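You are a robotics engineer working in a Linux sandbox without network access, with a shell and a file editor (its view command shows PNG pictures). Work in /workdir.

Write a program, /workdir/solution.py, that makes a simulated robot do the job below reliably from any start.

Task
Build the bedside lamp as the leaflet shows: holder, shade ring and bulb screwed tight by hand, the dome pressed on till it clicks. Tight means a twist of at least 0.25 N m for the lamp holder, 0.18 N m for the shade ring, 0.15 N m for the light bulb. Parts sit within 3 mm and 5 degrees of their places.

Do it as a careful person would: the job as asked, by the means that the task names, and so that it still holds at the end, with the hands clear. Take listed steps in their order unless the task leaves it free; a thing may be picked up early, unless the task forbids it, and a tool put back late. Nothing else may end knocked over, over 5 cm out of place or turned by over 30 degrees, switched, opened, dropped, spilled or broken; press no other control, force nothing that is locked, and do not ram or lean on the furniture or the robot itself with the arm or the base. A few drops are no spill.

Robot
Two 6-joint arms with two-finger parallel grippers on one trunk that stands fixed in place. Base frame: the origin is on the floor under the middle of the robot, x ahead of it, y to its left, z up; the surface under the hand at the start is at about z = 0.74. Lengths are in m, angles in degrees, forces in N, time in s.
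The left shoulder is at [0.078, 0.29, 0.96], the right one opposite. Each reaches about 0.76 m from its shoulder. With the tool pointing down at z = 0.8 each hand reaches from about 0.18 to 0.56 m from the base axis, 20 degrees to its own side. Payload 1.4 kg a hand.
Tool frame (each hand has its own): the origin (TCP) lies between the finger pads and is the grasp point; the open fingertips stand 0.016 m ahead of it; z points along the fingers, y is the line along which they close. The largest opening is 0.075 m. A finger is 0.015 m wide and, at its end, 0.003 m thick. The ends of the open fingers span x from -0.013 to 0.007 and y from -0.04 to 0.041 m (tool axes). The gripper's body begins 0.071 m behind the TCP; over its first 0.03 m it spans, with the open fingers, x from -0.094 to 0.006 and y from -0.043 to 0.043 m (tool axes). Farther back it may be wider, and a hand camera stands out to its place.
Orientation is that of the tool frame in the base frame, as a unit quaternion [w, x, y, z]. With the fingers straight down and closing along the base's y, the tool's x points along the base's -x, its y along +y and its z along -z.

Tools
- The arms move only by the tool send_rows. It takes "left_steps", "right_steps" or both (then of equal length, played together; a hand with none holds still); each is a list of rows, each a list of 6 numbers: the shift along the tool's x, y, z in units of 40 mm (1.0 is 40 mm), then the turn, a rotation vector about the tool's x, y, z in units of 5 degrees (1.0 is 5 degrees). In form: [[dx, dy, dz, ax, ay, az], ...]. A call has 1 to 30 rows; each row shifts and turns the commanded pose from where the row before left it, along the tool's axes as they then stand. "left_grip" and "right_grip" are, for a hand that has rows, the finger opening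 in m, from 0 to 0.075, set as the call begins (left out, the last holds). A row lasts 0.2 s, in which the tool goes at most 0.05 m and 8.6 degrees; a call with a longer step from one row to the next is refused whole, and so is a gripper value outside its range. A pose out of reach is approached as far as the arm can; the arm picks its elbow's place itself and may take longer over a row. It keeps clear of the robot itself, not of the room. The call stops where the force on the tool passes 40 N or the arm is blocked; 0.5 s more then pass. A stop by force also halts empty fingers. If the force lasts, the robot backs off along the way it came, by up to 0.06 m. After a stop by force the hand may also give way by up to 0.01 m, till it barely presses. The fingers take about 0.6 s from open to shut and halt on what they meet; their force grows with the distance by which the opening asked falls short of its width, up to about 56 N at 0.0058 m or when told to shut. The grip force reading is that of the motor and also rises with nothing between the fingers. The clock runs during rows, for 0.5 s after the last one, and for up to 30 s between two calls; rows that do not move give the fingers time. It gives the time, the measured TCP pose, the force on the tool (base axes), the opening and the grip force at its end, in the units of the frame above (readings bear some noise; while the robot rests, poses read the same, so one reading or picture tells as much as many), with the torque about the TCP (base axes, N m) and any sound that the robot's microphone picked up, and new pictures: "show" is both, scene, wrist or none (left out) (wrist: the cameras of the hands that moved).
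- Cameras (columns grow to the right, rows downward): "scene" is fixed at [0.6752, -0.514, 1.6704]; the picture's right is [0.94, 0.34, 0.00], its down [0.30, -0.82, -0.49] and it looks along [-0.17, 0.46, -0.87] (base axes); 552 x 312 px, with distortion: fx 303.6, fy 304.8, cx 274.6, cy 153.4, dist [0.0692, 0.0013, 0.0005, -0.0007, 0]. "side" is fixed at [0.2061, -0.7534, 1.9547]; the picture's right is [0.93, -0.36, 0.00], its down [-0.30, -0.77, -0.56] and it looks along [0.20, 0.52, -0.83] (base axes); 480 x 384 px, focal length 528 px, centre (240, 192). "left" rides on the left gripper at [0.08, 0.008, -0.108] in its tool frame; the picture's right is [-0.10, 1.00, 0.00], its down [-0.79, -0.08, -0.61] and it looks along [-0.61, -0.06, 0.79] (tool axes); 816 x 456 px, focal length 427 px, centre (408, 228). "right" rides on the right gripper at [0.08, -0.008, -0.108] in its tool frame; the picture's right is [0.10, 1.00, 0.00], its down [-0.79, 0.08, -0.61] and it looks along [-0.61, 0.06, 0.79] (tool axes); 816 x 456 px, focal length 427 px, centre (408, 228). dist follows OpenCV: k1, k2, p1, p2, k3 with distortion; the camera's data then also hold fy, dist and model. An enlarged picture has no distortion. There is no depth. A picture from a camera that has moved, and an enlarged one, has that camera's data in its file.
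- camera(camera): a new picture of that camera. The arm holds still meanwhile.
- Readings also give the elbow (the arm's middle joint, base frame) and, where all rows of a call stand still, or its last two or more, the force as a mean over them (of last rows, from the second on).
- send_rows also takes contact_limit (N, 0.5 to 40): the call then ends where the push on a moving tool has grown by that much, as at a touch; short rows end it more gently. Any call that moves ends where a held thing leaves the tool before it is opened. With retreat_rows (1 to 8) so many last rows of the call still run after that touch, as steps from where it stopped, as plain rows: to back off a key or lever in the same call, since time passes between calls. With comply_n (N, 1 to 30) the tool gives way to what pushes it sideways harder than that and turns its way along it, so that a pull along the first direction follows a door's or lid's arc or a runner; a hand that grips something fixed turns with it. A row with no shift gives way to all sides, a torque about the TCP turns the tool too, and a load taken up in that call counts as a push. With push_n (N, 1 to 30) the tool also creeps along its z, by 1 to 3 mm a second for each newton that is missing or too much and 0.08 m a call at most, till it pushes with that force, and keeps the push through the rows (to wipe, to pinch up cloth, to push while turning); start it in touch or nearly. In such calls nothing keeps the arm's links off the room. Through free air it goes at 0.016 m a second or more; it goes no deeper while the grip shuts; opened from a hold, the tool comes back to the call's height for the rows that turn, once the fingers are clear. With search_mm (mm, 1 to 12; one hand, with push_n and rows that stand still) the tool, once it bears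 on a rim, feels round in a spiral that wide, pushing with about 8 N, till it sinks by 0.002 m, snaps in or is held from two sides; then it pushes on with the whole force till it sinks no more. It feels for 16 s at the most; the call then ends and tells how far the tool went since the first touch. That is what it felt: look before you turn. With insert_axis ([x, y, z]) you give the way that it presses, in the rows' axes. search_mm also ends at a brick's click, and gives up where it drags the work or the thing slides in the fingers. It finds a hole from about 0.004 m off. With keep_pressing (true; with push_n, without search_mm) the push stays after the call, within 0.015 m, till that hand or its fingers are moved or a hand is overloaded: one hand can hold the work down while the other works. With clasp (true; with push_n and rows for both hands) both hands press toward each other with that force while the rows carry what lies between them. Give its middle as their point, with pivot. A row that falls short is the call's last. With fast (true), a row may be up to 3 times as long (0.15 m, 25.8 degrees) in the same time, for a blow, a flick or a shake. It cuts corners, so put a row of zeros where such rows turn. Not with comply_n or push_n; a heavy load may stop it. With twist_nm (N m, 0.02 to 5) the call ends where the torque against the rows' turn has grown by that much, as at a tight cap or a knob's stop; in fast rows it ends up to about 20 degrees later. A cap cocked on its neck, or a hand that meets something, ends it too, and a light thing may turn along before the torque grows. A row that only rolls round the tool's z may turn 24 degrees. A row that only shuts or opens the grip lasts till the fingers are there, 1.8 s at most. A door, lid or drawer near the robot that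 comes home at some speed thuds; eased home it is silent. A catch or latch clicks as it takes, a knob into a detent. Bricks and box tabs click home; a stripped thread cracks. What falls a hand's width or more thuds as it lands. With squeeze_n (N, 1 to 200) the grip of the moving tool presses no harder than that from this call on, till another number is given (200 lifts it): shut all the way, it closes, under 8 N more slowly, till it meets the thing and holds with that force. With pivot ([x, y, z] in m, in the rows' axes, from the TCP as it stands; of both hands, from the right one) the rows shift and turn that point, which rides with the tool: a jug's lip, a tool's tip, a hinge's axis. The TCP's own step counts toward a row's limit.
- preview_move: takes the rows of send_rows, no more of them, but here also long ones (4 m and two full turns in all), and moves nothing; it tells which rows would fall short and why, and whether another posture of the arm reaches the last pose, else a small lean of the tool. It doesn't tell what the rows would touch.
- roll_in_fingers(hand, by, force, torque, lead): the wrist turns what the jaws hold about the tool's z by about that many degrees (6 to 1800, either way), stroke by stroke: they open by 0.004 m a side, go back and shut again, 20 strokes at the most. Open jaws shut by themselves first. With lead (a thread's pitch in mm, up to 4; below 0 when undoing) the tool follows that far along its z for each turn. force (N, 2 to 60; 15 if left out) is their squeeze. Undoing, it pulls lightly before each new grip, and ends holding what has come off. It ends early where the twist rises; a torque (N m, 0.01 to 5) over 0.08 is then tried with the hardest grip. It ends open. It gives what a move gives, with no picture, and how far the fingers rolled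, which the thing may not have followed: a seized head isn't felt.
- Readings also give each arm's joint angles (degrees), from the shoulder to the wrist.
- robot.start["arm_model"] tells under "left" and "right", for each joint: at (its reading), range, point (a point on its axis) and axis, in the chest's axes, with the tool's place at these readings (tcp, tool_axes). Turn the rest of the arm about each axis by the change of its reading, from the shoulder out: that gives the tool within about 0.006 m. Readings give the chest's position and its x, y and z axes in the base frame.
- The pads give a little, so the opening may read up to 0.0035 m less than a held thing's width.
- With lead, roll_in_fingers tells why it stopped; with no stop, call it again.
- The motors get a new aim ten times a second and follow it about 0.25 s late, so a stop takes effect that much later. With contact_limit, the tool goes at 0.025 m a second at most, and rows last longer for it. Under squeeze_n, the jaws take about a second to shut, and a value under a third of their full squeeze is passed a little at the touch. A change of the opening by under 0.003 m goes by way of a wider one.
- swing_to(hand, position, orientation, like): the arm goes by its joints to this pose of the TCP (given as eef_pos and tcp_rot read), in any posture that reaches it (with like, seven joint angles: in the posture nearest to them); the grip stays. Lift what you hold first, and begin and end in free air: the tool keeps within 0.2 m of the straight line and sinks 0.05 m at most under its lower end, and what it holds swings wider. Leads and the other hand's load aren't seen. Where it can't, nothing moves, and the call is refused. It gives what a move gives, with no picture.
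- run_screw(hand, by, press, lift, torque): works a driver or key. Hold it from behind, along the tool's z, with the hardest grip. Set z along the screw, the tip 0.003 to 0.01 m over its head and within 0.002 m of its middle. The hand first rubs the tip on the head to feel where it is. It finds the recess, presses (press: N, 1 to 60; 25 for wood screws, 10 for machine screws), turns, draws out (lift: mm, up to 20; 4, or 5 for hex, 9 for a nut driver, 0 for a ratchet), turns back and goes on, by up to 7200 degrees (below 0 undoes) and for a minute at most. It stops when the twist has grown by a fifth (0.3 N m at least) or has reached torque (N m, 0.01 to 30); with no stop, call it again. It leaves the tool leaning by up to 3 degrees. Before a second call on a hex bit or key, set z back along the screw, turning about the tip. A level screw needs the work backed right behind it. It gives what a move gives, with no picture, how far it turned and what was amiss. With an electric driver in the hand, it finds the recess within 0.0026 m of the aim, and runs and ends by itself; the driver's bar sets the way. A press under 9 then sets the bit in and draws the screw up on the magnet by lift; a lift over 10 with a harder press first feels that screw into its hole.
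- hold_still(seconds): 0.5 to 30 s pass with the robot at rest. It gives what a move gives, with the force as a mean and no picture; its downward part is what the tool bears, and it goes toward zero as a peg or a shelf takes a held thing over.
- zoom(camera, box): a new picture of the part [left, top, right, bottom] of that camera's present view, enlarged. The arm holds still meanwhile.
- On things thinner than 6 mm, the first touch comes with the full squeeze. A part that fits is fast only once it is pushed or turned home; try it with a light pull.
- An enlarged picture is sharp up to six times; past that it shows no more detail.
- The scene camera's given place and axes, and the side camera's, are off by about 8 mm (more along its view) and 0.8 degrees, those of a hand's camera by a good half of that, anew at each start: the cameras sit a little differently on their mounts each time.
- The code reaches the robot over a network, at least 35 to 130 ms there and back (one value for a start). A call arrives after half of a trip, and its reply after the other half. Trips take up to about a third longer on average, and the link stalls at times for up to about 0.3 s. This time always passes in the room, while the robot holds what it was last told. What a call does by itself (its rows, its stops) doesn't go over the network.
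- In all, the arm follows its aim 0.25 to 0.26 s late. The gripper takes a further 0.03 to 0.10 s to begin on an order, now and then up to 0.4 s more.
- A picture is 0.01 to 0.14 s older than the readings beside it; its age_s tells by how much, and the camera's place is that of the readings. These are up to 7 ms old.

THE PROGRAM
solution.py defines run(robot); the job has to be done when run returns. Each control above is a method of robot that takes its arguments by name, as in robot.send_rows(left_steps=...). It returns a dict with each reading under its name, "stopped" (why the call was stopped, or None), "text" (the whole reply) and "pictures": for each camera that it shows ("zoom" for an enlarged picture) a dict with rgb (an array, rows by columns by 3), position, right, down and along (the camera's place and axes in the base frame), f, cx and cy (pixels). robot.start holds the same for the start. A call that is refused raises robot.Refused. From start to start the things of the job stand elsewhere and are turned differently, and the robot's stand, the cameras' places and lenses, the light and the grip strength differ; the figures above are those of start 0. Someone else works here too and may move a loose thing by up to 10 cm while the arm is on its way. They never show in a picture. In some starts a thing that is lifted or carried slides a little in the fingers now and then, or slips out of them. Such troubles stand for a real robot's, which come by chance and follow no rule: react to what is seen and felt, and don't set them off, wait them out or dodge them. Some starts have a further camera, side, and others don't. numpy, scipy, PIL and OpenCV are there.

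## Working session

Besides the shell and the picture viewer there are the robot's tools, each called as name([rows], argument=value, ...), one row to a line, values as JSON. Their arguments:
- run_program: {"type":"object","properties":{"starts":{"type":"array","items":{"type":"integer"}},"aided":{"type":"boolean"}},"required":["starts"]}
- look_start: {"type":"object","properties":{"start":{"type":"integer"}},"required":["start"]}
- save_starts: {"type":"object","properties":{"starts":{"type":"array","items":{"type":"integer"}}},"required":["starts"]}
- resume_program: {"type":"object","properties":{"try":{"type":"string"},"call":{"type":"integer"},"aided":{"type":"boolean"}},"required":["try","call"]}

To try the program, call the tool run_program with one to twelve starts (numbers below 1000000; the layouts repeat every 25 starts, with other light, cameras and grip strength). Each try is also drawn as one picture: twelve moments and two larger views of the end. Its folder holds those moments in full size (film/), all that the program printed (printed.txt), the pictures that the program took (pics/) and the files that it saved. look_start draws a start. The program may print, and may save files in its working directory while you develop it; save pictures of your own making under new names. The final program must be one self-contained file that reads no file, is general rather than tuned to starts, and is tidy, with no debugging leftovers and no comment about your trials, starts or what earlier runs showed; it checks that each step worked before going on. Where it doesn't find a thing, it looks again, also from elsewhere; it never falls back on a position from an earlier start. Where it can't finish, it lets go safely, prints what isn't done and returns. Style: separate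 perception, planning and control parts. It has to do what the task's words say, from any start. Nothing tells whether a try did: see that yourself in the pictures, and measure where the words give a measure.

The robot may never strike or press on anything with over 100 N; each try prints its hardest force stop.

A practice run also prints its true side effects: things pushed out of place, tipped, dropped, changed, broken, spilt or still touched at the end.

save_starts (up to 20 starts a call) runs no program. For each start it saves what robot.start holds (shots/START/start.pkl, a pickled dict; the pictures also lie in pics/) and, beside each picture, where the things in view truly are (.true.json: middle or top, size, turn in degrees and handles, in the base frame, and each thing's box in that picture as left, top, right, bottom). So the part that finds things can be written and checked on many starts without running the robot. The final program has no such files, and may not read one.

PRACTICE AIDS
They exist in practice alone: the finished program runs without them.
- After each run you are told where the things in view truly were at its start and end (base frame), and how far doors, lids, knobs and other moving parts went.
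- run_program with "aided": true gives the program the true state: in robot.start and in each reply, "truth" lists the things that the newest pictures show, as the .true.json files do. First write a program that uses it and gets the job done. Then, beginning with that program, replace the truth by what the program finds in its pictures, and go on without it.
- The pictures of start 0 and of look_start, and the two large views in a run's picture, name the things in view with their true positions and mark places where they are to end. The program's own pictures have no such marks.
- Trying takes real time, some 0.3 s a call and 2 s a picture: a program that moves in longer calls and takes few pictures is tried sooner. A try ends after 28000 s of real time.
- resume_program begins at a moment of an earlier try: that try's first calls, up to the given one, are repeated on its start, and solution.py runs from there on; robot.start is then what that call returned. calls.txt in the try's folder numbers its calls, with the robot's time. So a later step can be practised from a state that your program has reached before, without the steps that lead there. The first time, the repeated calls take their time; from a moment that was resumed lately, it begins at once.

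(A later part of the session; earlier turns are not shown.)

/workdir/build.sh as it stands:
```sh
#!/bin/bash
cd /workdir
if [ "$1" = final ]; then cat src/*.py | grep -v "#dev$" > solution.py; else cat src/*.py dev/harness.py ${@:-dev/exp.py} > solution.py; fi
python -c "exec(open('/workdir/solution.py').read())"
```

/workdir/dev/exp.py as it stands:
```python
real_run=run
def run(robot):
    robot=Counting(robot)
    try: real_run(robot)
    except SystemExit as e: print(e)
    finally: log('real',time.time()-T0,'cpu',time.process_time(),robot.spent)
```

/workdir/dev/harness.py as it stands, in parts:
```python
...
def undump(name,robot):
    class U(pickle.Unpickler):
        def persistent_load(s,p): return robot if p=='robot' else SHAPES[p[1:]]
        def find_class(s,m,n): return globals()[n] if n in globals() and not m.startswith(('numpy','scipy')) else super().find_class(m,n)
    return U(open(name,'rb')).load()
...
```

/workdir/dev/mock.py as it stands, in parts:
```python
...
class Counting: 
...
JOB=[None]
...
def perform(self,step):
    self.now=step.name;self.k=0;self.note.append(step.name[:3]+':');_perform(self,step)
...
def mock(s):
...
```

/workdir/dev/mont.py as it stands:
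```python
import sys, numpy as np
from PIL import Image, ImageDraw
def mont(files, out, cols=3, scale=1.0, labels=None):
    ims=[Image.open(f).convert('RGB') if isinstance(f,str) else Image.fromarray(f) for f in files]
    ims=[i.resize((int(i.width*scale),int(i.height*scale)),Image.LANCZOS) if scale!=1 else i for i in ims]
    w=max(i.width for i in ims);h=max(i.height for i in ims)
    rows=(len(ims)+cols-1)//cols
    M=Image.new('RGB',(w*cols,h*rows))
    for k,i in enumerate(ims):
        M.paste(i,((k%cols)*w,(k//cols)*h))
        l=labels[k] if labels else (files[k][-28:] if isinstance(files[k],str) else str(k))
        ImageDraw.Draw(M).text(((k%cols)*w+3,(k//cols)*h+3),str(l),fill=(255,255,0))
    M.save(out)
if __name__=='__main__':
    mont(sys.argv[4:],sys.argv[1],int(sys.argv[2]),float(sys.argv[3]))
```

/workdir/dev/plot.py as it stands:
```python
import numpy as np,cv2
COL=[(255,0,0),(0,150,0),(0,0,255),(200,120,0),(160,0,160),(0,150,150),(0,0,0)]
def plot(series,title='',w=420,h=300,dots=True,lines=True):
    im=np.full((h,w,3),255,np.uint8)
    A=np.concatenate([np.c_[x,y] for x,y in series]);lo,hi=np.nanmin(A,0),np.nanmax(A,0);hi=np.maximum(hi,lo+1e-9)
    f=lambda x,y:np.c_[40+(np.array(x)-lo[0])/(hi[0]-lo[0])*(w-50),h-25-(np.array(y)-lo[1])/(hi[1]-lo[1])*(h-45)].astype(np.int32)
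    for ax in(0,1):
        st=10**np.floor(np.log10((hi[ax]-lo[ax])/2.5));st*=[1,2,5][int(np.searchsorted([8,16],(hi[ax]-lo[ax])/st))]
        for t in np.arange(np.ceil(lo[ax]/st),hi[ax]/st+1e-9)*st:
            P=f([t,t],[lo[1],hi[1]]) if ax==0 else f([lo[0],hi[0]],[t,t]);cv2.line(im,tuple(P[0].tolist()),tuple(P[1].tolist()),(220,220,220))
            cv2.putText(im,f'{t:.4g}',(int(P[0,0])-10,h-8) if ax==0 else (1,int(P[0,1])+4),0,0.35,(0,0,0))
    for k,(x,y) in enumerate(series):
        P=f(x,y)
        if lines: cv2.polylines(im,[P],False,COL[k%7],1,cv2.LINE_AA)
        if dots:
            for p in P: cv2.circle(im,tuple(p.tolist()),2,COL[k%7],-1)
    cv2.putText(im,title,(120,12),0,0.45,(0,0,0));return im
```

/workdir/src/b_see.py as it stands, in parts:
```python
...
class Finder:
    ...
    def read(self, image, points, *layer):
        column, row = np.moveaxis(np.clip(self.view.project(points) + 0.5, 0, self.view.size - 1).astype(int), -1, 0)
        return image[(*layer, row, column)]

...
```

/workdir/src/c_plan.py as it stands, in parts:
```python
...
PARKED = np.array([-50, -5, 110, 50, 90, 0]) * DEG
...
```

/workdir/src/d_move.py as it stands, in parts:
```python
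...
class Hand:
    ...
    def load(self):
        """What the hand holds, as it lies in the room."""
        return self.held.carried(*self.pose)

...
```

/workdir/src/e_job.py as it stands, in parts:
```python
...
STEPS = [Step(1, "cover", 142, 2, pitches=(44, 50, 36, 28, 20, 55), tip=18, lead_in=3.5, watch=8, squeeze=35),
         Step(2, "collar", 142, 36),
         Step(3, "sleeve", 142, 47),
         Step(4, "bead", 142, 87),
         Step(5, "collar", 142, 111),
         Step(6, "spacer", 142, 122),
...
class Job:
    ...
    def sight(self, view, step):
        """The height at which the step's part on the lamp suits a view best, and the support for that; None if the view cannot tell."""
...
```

```bash
cd /workdir && export OMP_NUM_THREADS=1 && (timeout 300 python dev/mock.py 12 > /tmp/m12.txt 2>&1 &) ; ls runs/042_start17/*.pkl | grep job; ls runs/042_start15/ | grep -E "ring_seat.*pkl|job"; ls runs/042_start16/ | grep -E "ring_seat.*pkl|job|stock.*pkl"; cat dev/prof2.py; cat dev/load.py; grep -E "^(TROUBLE|STOCK)" runs/042_start17/log.txt | cut -c1-400
```

```text
runs/042_start17/job1.pkl
runs/042_start17/job2.pkl
runs/042_start17/job3.pkl
runs/042_start17/job4.pkl
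runs/042_start17/job5.pkl
runs/042_start17/job6.pkl
job1.pkl
job2.pkl
job3.pkl
job4.pkl
job5.pkl
job6.pkl
v123_ring_seat.pkl
v124_ring_seat.pkl
v125_ring_seat.pkl
v126_ring_seat.pkl
v127_ring_seat.pkl
v128_ring_seat.pkl
v129_ring_seat.pkl
v130_ring_seat.pkl
v131_ring_seat.pkl
v132_ring_seat.pkl
v133_ring_seat.pkl
v134_ring_seat.pkl
v135_ring_seat.pkl
v136_ring_seat.pkl
job1.pkl
job2.pkl
job3.pkl
job4.pkl
job5.pkl
job6.pkl
job7.pkl
v002_stock.pkl
v003_stock.pkl
v004_stock.pkl
v005_stock.pkl
v006_stock.pkl
v007_stock.pkl
v008_stock.pkl
v009_stock.pkl
v010_stock.pkl
v011_stock.pkl
v012_stock.pkl
v013_stock.pkl
v014_stock.pkl
v076_stock.pkl
v077_stock.pkl
v078_stock.pkl
v079_stock.pkl
v080_stock.pkl
v081_stock.pkl
v082_stock.pkl
v083_stock.pkl
v084_stock.pkl
v085_stock.pkl
v086_stock.pkl
v087_stock.pkl
v088_stock.pkl
v090_stock.pkl
v091_stock.pkl
v092_stock.pkl
v093_stock.pkl
v094_stock.pkl
v095_stock.pkl
v096_stock.pkl
v097_stock.pkl
v098_stock.pkl
v099_stock.pkl
v100_stock.pkl
v101_stock.pkl
v102_stock.pkl
v155_ring_seat.pkl
v156_ring_seat.pkl
v157_ring_seat.pkl
v158_ring_seat.pkl
v159_ring_seat.pkl
v160_ring_seat.pkl
v161_ring_seat.pkl
v162_ring_seat.pkl
v163_ring_seat.pkl
v164_ring_seat.pkl
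v165_ring_seat.pkl
v166_ring_seat.pkl
v167_ring_seat.pkl
v168_ring_seat.pkl
v169_stock.pkl
v170_stock.pkl
v171_stock.pkl
v172_stock.pkl
v173_stock.pkl
v174_stock.pkl
v175_stock.pkl
v176_stock.pkl
v177_stock.pkl
v178_stock.pkl
v179_stock.pkl
v180_stock.pkl
v181_stock.pkl
v182_stock.pkl
v183_stock.pkl
v184_stock.pkl
v185_stock.pkl
v186_stock.pkl
v187_stock.pkl
v188_stock.pkl
v189_stock.pkl
v190_stock.pkl
v191_stock.pkl
v192_stock.pkl
v193_stock.pkl
v194_stock.pkl
v195_stock.pkl
v196_stock.pkl
v197_stock.pkl
v198_stock.pkl
v199_stock.pkl
v200_stock.pkl
v201_stock.pkl
v202_stock.pkl
v203_stock.pkl
v204_stock.pkl
v205_stock.pkl
v206_stock.pkl
v207_stock.pkl
v208_stock.pkl
v209_stock.pkl
v210_stock.pkl
v211_stock.pkl
v212_stock.pkl
v213_stock.pkl
v214_stock.pkl
v215_stock.pkl
v216_stock.pkl
v217_stock.pkl
v218_stock.pkl
v219_stock.pkl
v220_stock.pkl
exec(open('/workdir/dev/load.py').read())
import sys,glob
def load(f):
    v,things=undump(f,None);v.image=cv2.GaussianBlur(v.rgb.astype(np.float32),(0,0),0.7)+12;return v,things
def refine(name,fn,p,files,tilt=3*DEG):
    p=np.array(p,float);p0=p.copy();obs=[]
    for f in files:
        v,things=load(f)
        for t in things:
            if t.name==name: obs.append([v,t,[o for o in things if o is not t],t.middle.copy(),f])
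    for reach in (8,6,4,3,3,2,2,2):
        S=Shape(fn(*p),SHAPES[name].colour);A=S.section;B=np.roll(A,-1,0);dP=[(np.array(fn(*(p+0.01*e)))/1000-A)/0.01 for e in np.eye(len(p))]
        n=len(p)+6*len(obs);Js=[];offs=[];ws=[]
        for i,o in enumerate(obs):
            v,t,others=o[:3];t.shape=S
            X,N=v.outline(t,others)
            if len(X)<5: continue
            off,g=v.seek(X,N,reach);a=v.leverage(X,N)
            l=(X-t.position)@t.axes;rz=np.c_[np.hypot(l[:,0],l[:,1]),l[:,2]];er=l[:,:2]/np.maximum(rz[:,:1],1e-9)
            tt=np.clip(((rz[:,None]-A)*(B-A)).sum(2)/np.maximum(((B-A)**2).sum(1),1e-12),0,1)
            kk=np.linalg.norm(A+tt[...,None]*(B-A)-rz[:,None],axis=2).argmin(1);tk=tt[np.arange(len(X)),kk][:,None]
            J=np.zeros((len(X),n))
            for j,d in enumerate(dP):
                e=d[kk]*(1-tk)+d[(kk+1)%len(A)]*tk
                J[:,j]=(a*(np.c_[er*e[:,:1],e[:,1]]@t.axes.T)).sum(1)
            J[:,len(p)+6*i:len(p)+6*i+6]=np.c_[a/1000,np.cross(X-t.middle,a)*DEG]
            Js.append(J);offs.append(off);ws.append(g)
        J=np.concatenate(Js);off=np.concatenate(offs);w0=np.concatenate(ws)
        Pm=np.diag([1.0]*len(p)+[0.3,0.3,0.3,.3,.3,.3]*len(obs));e0=np.r_[p0-p,np.concatenate([np.r_[(o[3]-o[1].middle)*1000,np.cross(o[1].axis,UP)/DEG] for o in obs])]
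        x=np.zeros(n)
        for it in range(6):
            w=w0/(1+((off-J@x)/max(0.3*reach,0.7))**2)**2
            x=np.linalg.solve(J.T@(J*w[:,None])+Pm,J.T@(w*off)+Pm@e0)
        p+=x[:len(p)]
        for i,o in enumerate(obs):
            d=x[len(p)+6*i:len(p)+6*i+6];t=o[1];m=t.middle+d[:3]/1000;ax=turn(d[3:]*DEG)@t.axis;o[1]=t.moved(m-ax*t.shape.height/2,ax)
        print(reach,np.round(p,2),'sup %.2f'%np.mean((np.abs(off-J@x)<1)&(w0>0.2)),len(obs))
    return p,obs
import glob
for f in sorted(glob.glob('/workdir/src/*.py'))+['/workdir/dev/harness.py']: exec(compile(open(f).read(),f,'exec'))
from mont import mont
from plot import plot
from truth import truth
STOCK missing [] ring[-0.2  7.6  0. ] spacer[-1.6  4.   0. ] stand[1.3 9.1 0. ] holder[-0.6  6.5  0. ] bulb[2.4 7.6 0. ] cover[-4.3  3.9  0. ] collar[-4.3  8.3  0. ] sleeve[-8.4  4.6  0. ] collar[-8.4  3.1  0. ] dome[ 0.7 12.2  0. ] shade[-3.4  9.7  0. ] bead[-3.1  1.5  0. ] foot[-2.8  6.6  0. ]
TROUBLE cover the foot is not where it was t 118.6 82.3 ['build:2152', 'perform:2100', 'bring_near:1866', 'drag:1894', 'reach_for:1771', 'refit:1702']
STOCK missing [] ring[-0.4  6.6  0. ] spacer[-1.4  3.7  0. ] stand[0.9 7.9 0. ] holder[-0.7  5.7  0. ] bulb[1.6 6.5 0. ] cover[-3.6  3.8  0. ] collar[-3.9  6.9  0. ] sleeve[-7.3  3.7  0. ] collar[-7.1  2.4  0. ] dome[-0.3 10.5  0. ] shade[-3.5  8.   0. ] bead[-3.1  1.5  0. ] foot[-56.3   2.2   0. ]
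TROUBLE bead no bead is found that a hand can take t 424.7 398.8 ['build:2152', 'perform:2101', 'pick:1805']
STOCK missing [] ring[-0.4  6.6  0. ] spacer[-1.6  3.6  0. ] stand[0.9 7.9 0. ] holder[-0.7  5.6  0. ] bulb[1.6 6.5 0. ] collar[-3.6  7.4  0. ] dome[-0.4 10.8  0. ] shade[-3.   8.3  0. ] bead[-3.1  1.5  0. ] foot[-57.3   1.2   0. ] cover[105.7 -86.8   2. ] collar[-167.3  -35.8   36. ] sleeve[ -38.3 -250.8   47. ]
TROUBLE bead no bead is found that a hand can take t 510.1 512.1 ['build:2152', 'perform:2101', 'pick:1805']
STOCK missing [] ring[-0.4  6.6  0. ] spacer[-1.6  3.6  0. ] stand[0.9 7.9 0. ] holder[-0.7  5.6  0. ] bulb[1.6 6.5 0. ] collar[-3.6  7.4  0. ] dome[-0.4 10.8  0. ] shade[-3.   8.3  0. ] bead[-3.1  1.5  0. ] foot[-57.6   1.4   0. ] cover[105.4 -86.6   2. ] collar[-167.6  -35.6   36. ] sleeve[ -38.6 -250.6   47. ]
TROUBLE bead no bead is found that a hand can take t 590.6 592.3 ['build:2152', 'perform:2101', 'pick:1805']
STOCK missing [] ring[-0.4  6.6  0. ] spacer[-1.6  3.6  0. ] stand[0.9 7.9 0. ] holder[-0.7  5.6  0. ] bulb[1.6 6.5 0. ] collar[-3.6  7.4  0. ] dome[-0.4 10.8  0. ] shade[-3.   8.3  0. ] bead[-3.1  1.5  0. ] foot[-58.1   1.6   0. ] cover[104.9 -86.4   2. ] collar[-168.1  -35.4   36. ] sleeve[ -39.1 -250.4   47. ]
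TROUBLE bead no bead is found that a hand can take t 670.0 671.8 ['build:2152', 'perform:2101', 'pick:1805']
STOCK missing [] ring[-0.4  6.6  0. ] spacer[-1.6  3.6  0. ] stand[0.9 7.9 0. ] holder[-0.7  5.6  0. ] bulb[1.6 6.5 0. ] collar[-3.6  7.4  0. ] dome[-0.4 10.8  0. ] shade[-3.   8.3  0. ] bead[-3.1  1.5  0. ] foot[-57.4   1.8   0. ] cover[105.6 -86.2   2. ] collar[-167.4  -35.2   36. ] sleeve[ -38.4 -250.2   47. ]
TROUBLE bead no bead is found that a hand can take t 748.6 750.4 ['build:2152', 'perform:2101', 'pick:1805']
```

```bash
cd /workdir && export OMP_NUM_THREADS=1 && cat > /tmp/t17.py <<'E'
import sys; sys.argv=['x']
__name__='m'
exec(open('/workdir/dev/mock.py').read())
s=17
start=pickle.load(open(f'/workdir/shots/{s}/start.pkl','rb'))
job=JOB[0]=undump('/workdir/runs/042_start17/job2.pkl',Counting(start));job.s=s;job.rows=0;job.note=[];job.now='bead'
print([t.name for t in job.lamp])
for h in job.hands: h.joints=h.aim=PARKED.copy()
t=time.time()
try:
    job.perform(STEPS[3])
except Trouble as e: print('TR',e)
print(job.note,time.time()-t)
E
python /tmp/t17.py 2>&1 | tail; cat /tmp/m12.txt
```

```text
['foot', 'cover', 'collar', 'sleeve']
['bea:', 'none', 'L30', 'R30', 'w33/9'] 6.132012844085693
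start 12 []
    DRAG right [ 501. -183.  740.] [ 441. -123.  740.] 7
    DRAG right [ 440.8 -121.8  740. ] [430.8 -61.8 740. ] 6
```

```bash
cd /workdir && export OMP_NUM_THREADS=1 && cat > /tmp/t15.py <<'E'
exec(open('/workdir/dev/prof2.py').read())
def snap(*a): pass
for s,j in ((15,'job1'),(16,'job3')):
    job=undump(f'/workdir/runs/042_start{s}/{j}.pkl',None)
    print(s,[t.name for t in job.lamp])
    for f in sorted(glob.glob(f'/workdir/runs/042_start{s}/v*_ring_seat.pkl')):
        v,things=load(f)
        job.lamp=things[:9]
        r=job.sight(v,STEPS[8])
E
python /tmp/t15.py 2>&1 | tail -40;  grep -E "^(TROUBLE)" runs/042_start16/log.txt | cut -c1-200
```

```text
15 ['foot']
  height ring (array([ 0.2, -0.2, 28. ]), np.float64(0.64), 42) 0.78 423
  height ring None 0.7 354
  height ring None 0.77 204
  height ring None 0.93 59
  height ring (array([0.1, 0.8, 5.3]), np.float64(0.44), 66) 0.75 480
  height ring (array([0.4, 0.1, 8.5]), np.float64(0.51), 178) 0.68 609
  height ring None 0.86 28
  height ring None 0.8 79
  height ring None 0.84 329
  height ring (array([-0.2,  0.1,  6.4]), np.float64(0.54), 63) 0.79 536
  height ring None 0.8 400
  height ring None 0.9 152
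  height ring (array([-0.1, -0.2, -1.3]), np.float64(0.38), 79) 0.58 559
  height ring (array([ 0.1, -0.1,  4.8]), np.float64(0.41), 98) 0.72 549
16 ['foot', 'cover', 'collar', 'sleeve', 'bead', 'collar', 'spacer', 'holder', 'shade', 'ring']
  height ring (array([0.2, 0.3, 1.7]), np.float64(0.53), 45) 0.75 643
  height ring (array([0.6, 1.2, 8.1]), np.float64(0.46), 106) 0.67 609
  height ring (array([ 0.1, -0.3,  7.9]), np.float64(0.5), 32) 0.8 389
  height ring (array([0.1, 0.5, 5.1]), np.float64(0.48), 67) 0.53 317
  height ring None 0.77 197
  height ring None 0.78 488
  height ring None 0.73 11
  height ring None 0.89 18
  height ring None 0.88 77
  height ring None 0.83 538
  height ring None 0.84 370
  height ring (array([-0.2,  0.1,  6.9]), np.float64(0.57), 54) 0.81 509
  height ring (array([-0.1, -0.1,  1.2]), np.float64(0.46), 103) 0.55 571
  height ring (array([-0.3, -0. , -0.7]), np.float64(0.51), 47) 0.61 544
TROUBLE spacer the spacer is not where it was t 534.0 528.9 ['build:2152', 'perform:2101', 'pick:1802', 'lift:1816', 'reach_for:1771', 'refit:1702']
TROUBLE spacer the spacer is not where it was t 605.8 623.4 ['build:2152', 'perform:2101', 'pick:1802', 'lift:1816', 'reach_for:1771', 'refit:1702']
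TROUBLE ring the ring is not where it was t 1290.7 1284.4 ['build:2152', 'perform:2120', 'screw:2054', 'regrasp:2027', 'reach_for:1771', 'refit:1702']
TROUBLE ring the right arm was stopped on its way t 1385.8 1415.6 ['build:2152', 'perform:2101', 'pick:1802', 'lift:1816', 'reach_for:1767', 'goto:1742']
TROUBLE ring no ring is found that a hand can take t 1489.4 1492.2 ['build:2152', 'perform:2101', 'pick:1805']
TROUBLE ring no ring is found that a hand can take t 1591.8 1594.7 ['build:2152', 'perform:2101', 'pick:1805']
TROUBLE ring no ring is found that a hand can take t 1674.4 1677.2 ['build:2152', 'perform:2101', 'pick:1805']
```

```bash
cd /workdir && sleep 60; cat /tmp/m12.txt; ps aux | grep mock | head -3; rm -f view/a.png; python dev/mont.py view/a.png 3 0.7 runs/042_start15/v123_ring_seat.jpg runs/042_start15/v127_ring_seat.jpg runs/042_start15/v128_ring_seat.jpg runs/042_start15/v132_ring_seat.jpg runs/042_start15/v135_ring_seat.jpg runs/042_start15/v136_ring_seat.jpg
```

```text
start 12 []
    DRAG right [ 501. -183.  740.] [ 441. -123.  740.] 7
    DRAG right [ 440.8 -121.8  740. ] [430.8 -61.8 740. ] 6
    cov: R44 w28/10 col: L30 w33/10 sle: L30 w33/10 bea: R30 w33/10 col: R30 w33/10 spa: L30 w33/10 hol: L30 w28/10 l108 r180 r66 sha: R29 w39/10 rin: R30 w39/8 r150 r216 r66 bul: R30 w39/9 r132 r156 r66 dom: R40 w24/10 | R [51.7 44.1] cpu 29 rows 3598
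agent    10406  0.0  0.0   4320  2584 ?        S    03:07   0:00 grep mock
```

View /workdir/view/a.png

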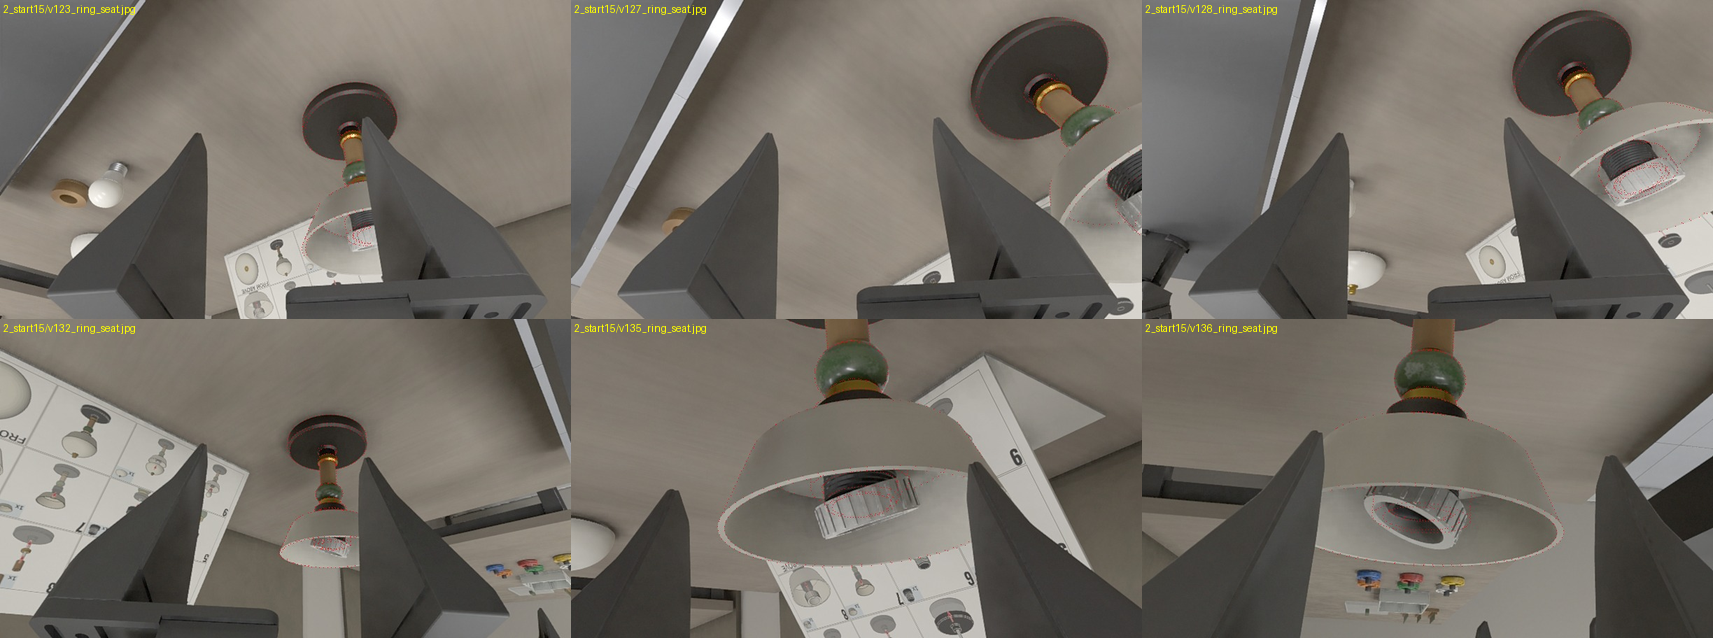

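```bash
cd /workdir && ./build.sh
```

```text
(no output)
```

run_program(starts=[15,16,17,22,23,40], aided=true)

```text
start 15: the program ran to its end; ended at 1729 s after 1160 calls; force stops 0; side effects: none; picture: runs/043_start15/film.png
truly, at the start (base frame, m): lamp foot middle [0.533, 0.191, 0.811], turned -101.0 degrees; foot cover middle [0.247, 0.027, 0.757], turned 100.0 degrees; brass collar middle [0.425, -0.043, 0.745], turned 55.0 degrees; wooden sleeve middle [0.452, 0.293, 0.76], turned 145.0 degrees; green bead middle [0.32, 0.147, 0.752], turned -106.0 degrees; brass collar middle [0.533, 0.058, 0.745], turned -20.0 degrees; dark spacer middle [0.357, 0.025, 0.745], turned -4.0 degrees; lamp shade middle [0.431, -0.172, 0.76], turned 0.0 degrees; lamp holder middle [0.279, -0.12, 0.762], turned 84.0 degrees; shade ring middle [0.381, -0.328, 0.748], turned -116.0 degrees; light bulb middle [0.268, -0.202, 0.778], turned 117.0 degrees; opal dome middle [0.385, -0.491, 0.778], turned -71.0 degrees; bulb stand middle [0.245, -0.32, 0.751], turned -90.0 degrees
truly, at the end (base frame, m): lamp foot middle [0.423, 0.115, 0.811], turned -91.0 degrees; foot cover middle [0.423, 0.115, 0.759], turned 165.0 degrees; brass collar middle [0.423, 0.116, 0.781], turned 72.0 degrees; wooden sleeve middle [0.423, 0.115, 0.807], turned 116.0 degrees; green bead middle [0.424, 0.115, 0.839], turned -82.0 degrees; brass collar middle [0.423, 0.115, 0.856], turned -59.0 degrees; dark spacer middle [0.424, 0.115, 0.867], turned 5.0 degrees; lamp shade middle [0.424, 0.115, 0.908], turned 70.0 degrees; lamp holder middle [0.423, 0.115, 0.894], turned -154.0 degrees; shade ring middle [0.423, 0.115, 0.899], turned -79.0 degrees; light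 bulb middle [0.423, 0.115, 0.931], turned -130.0 degrees; opal dome middle [0.424, 0.115, 0.959], turned 6.0 degrees; bulb stand middle [0.245, -0.32, 0.751], turned -90.0 degrees
Step 11 (dome): the left arm was stopped on its way.
The lamp is built.

start 16: the program ran to its end; ended at 1634 s after 1116 calls; force stops 0; side effects: none; picture: runs/043_start16/film.png
truly, at the start (base frame, m): lamp foot middle [0.658, 0.07, 0.811], turned -113.0 degrees; foot cover middle [0.518, 0.342, 0.757], turned -95.0 degrees; brass collar middle [0.393, 0.165, 0.745], turned 12.0 degrees; wooden sleeve middle [0.365, 0.021, 0.76], turned -109.0 degrees; green bead middle [0.381, 0.236, 0.752], turned 71.0 degrees; brass collar middle [0.479, 0.013, 0.745], turned 145.0 degrees; dark spacer middle [0.614, 0.211, 0.745], turned -152.0 degrees; lamp shade middle [0.642, -0.176, 0.76], turned -123.0 degrees; lamp holder middle [0.5, -0.085, 0.762], turned -164.0 degrees; shade ring middle [0.478, -0.217, 0.748], turned -80.0 degrees; light bulb middle [0.352, -0.348, 0.778], turned 74.0 degrees; opal dome middle [0.552, -0.441, 0.778], turned 121.0 degrees; bulb stand middle [0.395, -0.22, 0.751], turned -90.0 degrees
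truly, at the end (base frame, m): lamp foot middle [0.412, 0.113, 0.811], turned -118.0 degrees; foot cover middle [0.412, 0.113, 0.759], turned -126.0 degrees; brass collar middle [0.412, 0.113, 0.781], turned 21.0 degrees; wooden sleeve middle [0.412, 0.113, 0.807], turned -109.0 degrees; green bead middle [0.412, 0.113, 0.839], turned 54.0 degrees; brass collar middle [0.412, 0.113, 0.856], turned 154.0 degrees; dark spacer middle [0.412, 0.113, 0.867], turned -173.0 degrees; lamp shade middle [0.411, 0.112, 0.908], turned -117.0 degrees; lamp holder middle [0.412, 0.113, 0.894], turned -82.0 degrees; shade ring middle [0.412, 0.113, 0.899], turned -13.0 degrees; light bulb middle [0.412, 0.113, 0.931], turned 152.0 degrees; opal dome middle [0.411, 0.112, 0.959], turned -174.0 degrees; bulb stand middle [0.395, -0.22, 0.751], turned -90.0 degrees
The lamp is built.

start 17: the program ran to its end; ended at 1558 s after 876 calls; force stops 2, the hardest at 40 N; side effects: none; picture: runs/043_start17/film.png
truly, at the start (base frame, m): lamp foot middle [0.472, 0.025, 0.811], turned -54.0 degrees; foot cover middle [0.309, 0.113, 0.757], turned -48.0 degrees; brass collar middle [0.396, 0.31, 0.745], turned -121.0 degrees; wooden sleeve middle [0.453, 0.277, 0.76], turned 7.0 degrees; green bead middle [0.206, 0.053, 0.752], turned -143.0 degrees; brass collar middle [0.582, 0.062, 0.745], turned 102.0 degrees; dark spacer middle [0.347, -0.062, 0.745], turned -45.0 degrees; lamp shade middle [0.693, -0.076, 0.76], turned -64.0 degrees; lamp holder middle [0.442, -0.119, 0.762], turned -152.0 degrees; shade ring middle [0.533, -0.191, 0.748], turned 49.0 degrees; light bulb middle [0.534, -0.313, 0.778], turned -141.0 degrees; opal dome middle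 [0.721, -0.361, 0.778], turned -87.0 degrees; bulb stand middle [0.574, -0.296, 0.751], turned -50.0 degrees; leaflet middle [0.699, 0.229, 0.873], turned -46.0 degrees
truly, at the end (base frame, m): lamp foot middle [0.483, 0.008, 0.811], turned -163.0 degrees; foot cover middle [0.483, 0.008, 0.759], turned 171.0 degrees; brass collar middle [0.483, 0.007, 0.781], turned 91.0 degrees; wooden sleeve middle [0.484, 0.008, 0.807], turned -139.0 degrees; green bead middle [0.484, 0.008, 0.839], turned -22.0 degrees; brass collar middle [0.484, 0.008, 0.856], turned -22.0 degrees; dark spacer middle [0.484, 0.008, 0.867], turned -148.0 degrees; lamp shade middle [0.693, -0.076, 0.76], turned -64.0 degrees; lamp holder middle [0.483, 0.008, 0.894], turned -141.0 degrees; shade ring middle [0.533, -0.191, 0.748], turned 49.0 degrees; light bulb middle [0.534, -0.313, 0.778], turned -141.0 degrees; opal dome middle [0.721, -0.361, 0.778], turned -87.0 degrees
Step 7 (holder): the holder is not where it was.
Step 7 (holder): the holder is not where it was.
Step 7 (holder): the fingers missed the holder.
Step 7 (holder): the holder is not where it was.
Step 7 (holder): the holder is not where it was.
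Not done: holder, shade, ring, bulb, dome.

start 22: the program ran to its end; ended at 1674 s after 1105 calls; force stops 0; side effects: none; picture: runs/043_start22/film.png
truly, at the start (base frame, m): lamp foot middle [0.5, -0.08, 0.811], turned -104.0 degrees; foot cover middle [0.406, 0.123, 0.757], turned -67.0 degrees; brass collar middle [0.304, -0.08, 0.745], turned -144.0 degrees; wooden sleeve middle [0.579, 0.141, 0.76], turned 155.0 degrees; green bead middle [0.347, 0.276, 0.752], turned -95.0 degrees; brass collar middle [0.647, 0.003, 0.745], turned -132.0 degrees; dark spacer middle [0.645, -0.153, 0.745], turned 180.0 degrees; lamp shade middle [0.631, -0.294, 0.76], turned -34.0 degrees; lamp holder middle [0.42, -0.198, 0.762], turned 149.0 degrees; shade ring middle [0.325, -0.202, 0.748], turned -87.0 degrees; light bulb middle [0.413, -0.382, 0.778], turned -94.0 degrees; opal dome middle [0.462, -0.531, 0.778], turned -68.0 degrees; bulb stand middle [0.345, -0.32, 0.751], turned -90.0 degrees
truly, at the end (base frame, m): lamp foot middle [0.422, -0.058, 0.811], turned -110.0 degrees; foot cover middle [0.422, -0.058, 0.759], turned -89.0 degrees; brass collar middle [0.422, -0.058, 0.781], turned -123.0 degrees; wooden sleeve middle [0.422, -0.059, 0.807], turned 127.0 degrees; green bead middle [0.421, -0.058, 0.839], turned -102.0 degrees; dark spacer middle [0.422, -0.058, 0.867], turned -152.0 degrees; lamp shade middle [0.421, -0.058, 0.908], turned 1.0 degrees; lamp holder middle [0.422, -0.058, 0.894], turned -135.0 degrees; shade ring middle [0.422, -0.058, 0.899], turned -38.0 degrees; light bulb middle [0.422, -0.058, 0.931], turned 6.0 degrees; opal dome middle [0.421, -0.058, 0.959], turned -7.0 degrees; bulb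 stand middle [0.345, -0.32, 0.751], turned -90.0 degrees
The lamp is built.

start 23: the program ran to its end; ended at 1790 s after 1204 calls; force stops 0; side effects: none; picture: runs/043_start23/film.png
truly, at the start (base frame, m): lamp foot middle [0.472, 0.013, 0.811], turned 164.0 degrees; foot cover middle [0.556, 0.296, 0.757], turned 42.0 degrees; brass collar middle [0.368, 0.18, 0.745], turned 24.0 degrees; wooden sleeve middle [0.63, 0.16, 0.76], turned 84.0 degrees; green bead middle [0.332, 0.319, 0.752], turned 119.0 degrees; brass collar middle [0.608, 0.083, 0.745], turned -1.0 degrees; dark spacer middle [0.35, -0.025, 0.745], turned -87.0 degrees; lamp shade middle [0.61, -0.248, 0.76], turned -179.0 degrees; lamp holder middle [0.361, -0.181, 0.762], turned 171.0 degrees; shade ring middle [0.468, -0.161, 0.748], turned -76.0 degrees; light bulb middle [0.342, -0.338, 0.778], turned 50.0 degrees; opal dome middle [0.506, -0.465, 0.778], turned 161.0 degrees; bulb stand middle [0.38, -0.311, 0.751], turned -71.0 degrees
truly, at the end (base frame, m): lamp foot middle [0.436, 0.052, 0.811], turned 152.0 degrees; foot cover middle [0.436, 0.052, 0.759], turned 7.0 degrees; brass collar middle [0.435, 0.052, 0.781], turned 9.0 degrees; wooden sleeve middle [0.436, 0.051, 0.807], turned 70.0 degrees; green bead middle [0.436, 0.051, 0.839], turned 126.0 degrees; brass collar middle [0.436, 0.051, 0.856], turned -18.0 degrees; dark spacer middle [0.437, 0.052, 0.867], turned -77.0 degrees; lamp shade middle [0.437, 0.053, 0.908], turned -172.0 degrees; lamp holder middle [0.436, 0.052, 0.894], turned -107.0 degrees; shade ring middle [0.436, 0.052, 0.899], turned -21.0 degrees; light bulb middle [0.436, 0.052, 0.931], turned 94.0 degrees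; opal dome middle [0.437, 0.053, 0.959], turned -137.0 degrees; bulb stand middle [0.38, -0.311, 0.751], turned -71.0 degrees
Step 11 (dome): the fingers missed the dome.
The lamp is built.

start 40: the program ran to its end; ended at 2216 s after 1370 calls; force stops 0; side effects: none; picture: runs/043_start40/film.png
truly, at the start (base frame, m): lamp foot middle [0.533, 0.191, 0.811], turned -101.0 degrees; foot cover middle [0.247, 0.027, 0.757], turned 100.0 degrees; brass collar middle [0.425, -0.043, 0.745], turned 55.0 degrees; wooden sleeve middle [0.452, 0.293, 0.76], turned 145.0 degrees; green bead middle [0.32, 0.147, 0.752], turned -106.0 degrees; brass collar middle [0.533, 0.058, 0.745], turned -20.0 degrees; dark spacer middle [0.357, 0.025, 0.745], turned -4.0 degrees; lamp shade middle [0.431, -0.172, 0.76], turned 0.0 degrees; lamp holder middle [0.279, -0.12, 0.762], turned 84.0 degrees; shade ring middle [0.381, -0.328, 0.748], turned -116.0 degrees; light bulb middle [0.268, -0.202, 0.778], turned 117.0 degrees; opal dome middle [0.385, -0.491, 0.778], turned -71.0 degrees; bulb stand middle [0.245, -0.32, 0.751], turned -90.0 degrees
truly, at the end (base frame, m): lamp foot middle [0.425, 0.12, 0.811], turned -92.0 degrees; foot cover middle [0.426, 0.12, 0.759], turned 15.0 degrees; brass collar middle [0.425, 0.121, 0.781], turned 69.0 degrees; wooden sleeve middle [0.426, 0.12, 0.807], turned 107.0 degrees; green bead middle [0.425, 0.12, 0.839], turned 106.0 degrees; brass collar middle [0.425, 0.121, 0.856], turned -53.0 degrees; dark spacer middle [0.426, 0.121, 0.867], turned 0.0 degrees; lamp shade middle [0.425, 0.12, 0.908], turned 146.0 degrees; lamp holder middle [0.425, 0.12, 0.894], turned -142.0 degrees; shade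 ring middle [0.425, 0.12, 0.899], turned -82.0 degrees; light bulb middle [0.425, 0.12, 0.931], turned -101.0 degrees; opal dome middle [0.425, 0.12, 0.959], turned 7.0 degrees; bulb stand middle [0.245, -0.32, 0.751], turned -90.0 degrees
Step 4 (bead): the left arm was stopped on its way.
Step 4 (bead): a pose is out of the right arm's reach.
The lamp is built.
```

```bash
cd /workdir; for s in 15 16 17 22 23 40; do echo == $s; grep -E "^(scene|STOCK|DRAG|SLID|TROUBLE|real|RECOUNT|NO POST|  TEXT)" runs/043_start$s/log.txt | cut -c1-330 | grep -v "^STOCK missing \[\]"; grep ^SEAT runs/043_start$s/log.txt | awk '{printf "%s %s; ",$2,$3}'; echo; done
```

```text
== 15
scene ['dome', 'cover', 'spacer', 'shade', 'sleeve', 'stand', 'foot', 'ring', 'holder', 'collar', 'collar'] missing ['bead', 'bulb']
DRAG left [538.7 191.6 740. ] [428.7 111.6 740. ] 9
  TEXT 1602.5 heard: snap | stopped in row 4 (right hand): the arm was blocked; the commanded pose is now the measured onestopped in row 4 (right hand): the arm was blocked; the commanded pose is now the measured one
  TEXT 1612.6 left hand out of reach, approached as far as the arm can: row 15 (row 15: the arm can't take that pose from this posture; short by 0.018 m and 5.0 degrees)
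TROUBLE dome the left arm was stopped on its way t 1612.6 1607.9 ['build:2188', 'perform:2160', 'check_seat:2122', 'sight_from_side:1719', 'watch:1973', 'goto:1768']
RECOUNT left [-1.5  1.2 -1.9  0.1 -1.4 -0.5]
RECOUNT right [ 0.5 -0.8 -2.   0.6  0.8  0.3]
real 1976.69 cpu 129.57 {'send_rows': array([ 842. , 1619.8]), 'zoom': array([68. , 40.5]), 'camera': array([250. , 147.9])}
cover -0.22; collar 0.25; sleeve 0.8; bead -0.14; collar -0.93; spacer -1.01; holder -0.22; shade -0.6; ring -0.28; bulb 0.65; 
== 16
scene ['dome', 'stand', 'holder', 'collar', 'bead', 'collar', 'sleeve', 'bulb', 'ring', 'spacer', 'foot', 'shade', 'cover'] missing []
DRAG left [668.4  77.6 740. ] [468.4 107.6 740. ] 13
DRAG right [471.5 113.5 740. ] [421.5 113.5 740. ] 6
  TEXT 1606.3 heard: snap
real 1838.4 cpu 112.21 {'send_rows': array([ 825., 1520.]), 'zoom': array([49., 33.]), 'camera': array([242. , 141.7])}
cover -0.69; collar 0.83; sleeve 0.16; bead -0.34; collar -0.51; spacer -1.49; holder -0.15; shade -0.23; ring -0.15; bulb 1.16; dome -0.01; 
== 17
scene ['ring', 'spacer', 'stand', 'holder', 'bulb', 'collar', 'cover', 'sleeve', 'collar', 'dome', 'foot', 'bead'] missing ['shade']
DRAG left [468.6  31.7 740. ] [438.6  31.7 740. ] 4
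TROUBLE holder the holder is not where it was t 744.0 676.5 ['build:2188', 'perform:2156', 'screw:2101', 'close_in:1804', 'refit:1728']
TROUBLE holder the holder is not where it was t 894.4 849.0 ['build:2188', 'perform:2156', 'screw:2101', 'close_in:1804', 'refit:1728']
TROUBLE holder the fingers missed the holder t 1061.2 1002.5 ['build:2188', 'perform:2156', 'screw:2102', 'take:1820']
  TEXT 1235.9 stopped in row 1 (left hand): the force on the tool passed its limit at 40 N (the readings are from after the stop); the commanded pose is now the measured onestopped in row 1 (left hand): the force on the tool passed its limit at 40 N (the readings are from after the stop); the commanded pose is now the measured o
  TEXT 1237.3 stopped in row 2 (left hand): the arm was blocked; the commanded pose is now the measured onestopped in row 2 (left hand): the arm was blocked; the commanded pose is now the measured one
  TEXT 1238.1 stopped in row 1 (left hand): the held thing left the tool; the commanded pose is now the measured onestopped in row 1 (left hand): the held thing left the tool; the commanded pose is now the measured one
TROUBLE holder the holder is not where it was t 1244.1 1166.9 ['build:2188', 'perform:2156', 'screw:2101', 'close_in:1804', 'refit:1728']
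  TEXT 1499.2 stopped in row 1 (left hand): the force on the tool passed its limit at 40 N (the readings are from after the stop); the commanded pose is now the measured onestopped in row 1 (left hand): the force on the tool passed its limit at 40 N (the readings are from after the stop); the commanded pose is now the measured o
TROUBLE holder the holder is not where it was t 1542.4 1345.8 ['build:2188', 'perform:2156', 'screw:2101', 'close_in:1804', 'refit:1728']
RECOUNT left [-2.9  1.3  4.2 -2.3 -3.9 -2.1]
real 1630.99 cpu 143.16 {'send_rows': array([ 606. , 1274.8]), 'zoom': array([87. , 48.9]), 'camera': array([183. , 117.7])}
cover -1.41; collar -0.07; sleeve 0.23; bead -1.14; collar -0.84; spacer -0.63; 
== 22
scene ['cover', 'bulb', 'stand', 'spacer', 'holder', 'dome', 'ring', 'sleeve', 'collar', 'foot', 'collar', 'bead', 'shade'] missing []
DRAG right [502.2 -79.4 740. ] [422.2 -59.4 740. ] 5
  TEXT 1650.0 heard: snap
real 1932.77 cpu 109.15 {'send_rows': array([ 827. , 1605.9]), 'zoom': array([55. , 41.9]), 'camera': array([223. , 147.4])}
cover 0.16; collar 0.06; sleeve 0.34; bead 0.54; collar -0.3; spacer -0.86; holder 0.05; shade -0.34; ring -0.03; bulb 0.7; dome -0.44; 
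== 23
scene ['dome', 'cover', 'spacer', 'ring', 'collar', 'bulb', 'sleeve', 'bead', 'foot', 'holder', 'shade', 'stand'] missing ['collar']
DRAG left [475.5  18.  740. ] [435.5  58.  740. ] 5
TROUBLE dome the fingers missed the dome t 1581.5 1603.6 ['build:2188', 'perform:2137', 'pick:1828', 'lift:1848', 'take:1820']
  TEXT 1765.1 heard: snap
real 1998.61 cpu 115.81 {'send_rows': array([ 899., 1655.]), 'zoom': array([58. , 34.7]), 'camera': array([247. , 156.9])}
cover -0.41; collar -0.18; sleeve 0.59; bead -0.12; collar -0.48; spacer -0.92; holder -0.02; shade 0.28; ring 0.21; bulb -0.45; dome -0.48; 
== 40
scene ['foot', 'ring', 'dome', 'collar', 'collar', 'shade', 'bulb'] missing ['stand', 'cover', 'sleeve', 'bead', 'spacer', 'holder']
scene ['foot', 'ring', 'dome', 'collar', 'collar', 'shade', 'bulb', 'stand', 'holder'] missing ['cover', 'sleeve', 'bead', 'spacer']
DRAG left [517.4 197.1 740. ] [407.4 117.1 740. ] 9
  TEXT 491.9 stopped in row 10 (left hand): the held thing left the tool; the commanded pose is now the measured onestopped in row 10 (left hand): the held thing left the tool; the commanded pose is now the measured one
TROUBLE bead the left arm was stopped on its way t 491.9 474.2 ['build:2188', 'perform:2138', 'lead_in:2000', 'goto:1768']
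RECOUNT left [ 1.2  2.1  0.3 -2.4 -1.7  0.6]
TROUBLE bead a pose is out of the right arm's reach t 708.8 702.2 ['build:2188', 'perform:2138', 'lead_in:2012', 'slide:1415']
  TEXT 2183.6 heard: snap
real 2394.33 cpu 176.24 {'send_rows': array([ 997. , 1942.5]), 'zoom': array([100. ,  60.3]), 'camera': array([273. , 180.9])}
cover -0.52; collar -0.4; sleeve -0.1; bead -0.64; collar -1.11; spacer -1.04; holder -1.25; shade -0.22; ring 0.47; bulb -0.24; dome -0.4; 
```

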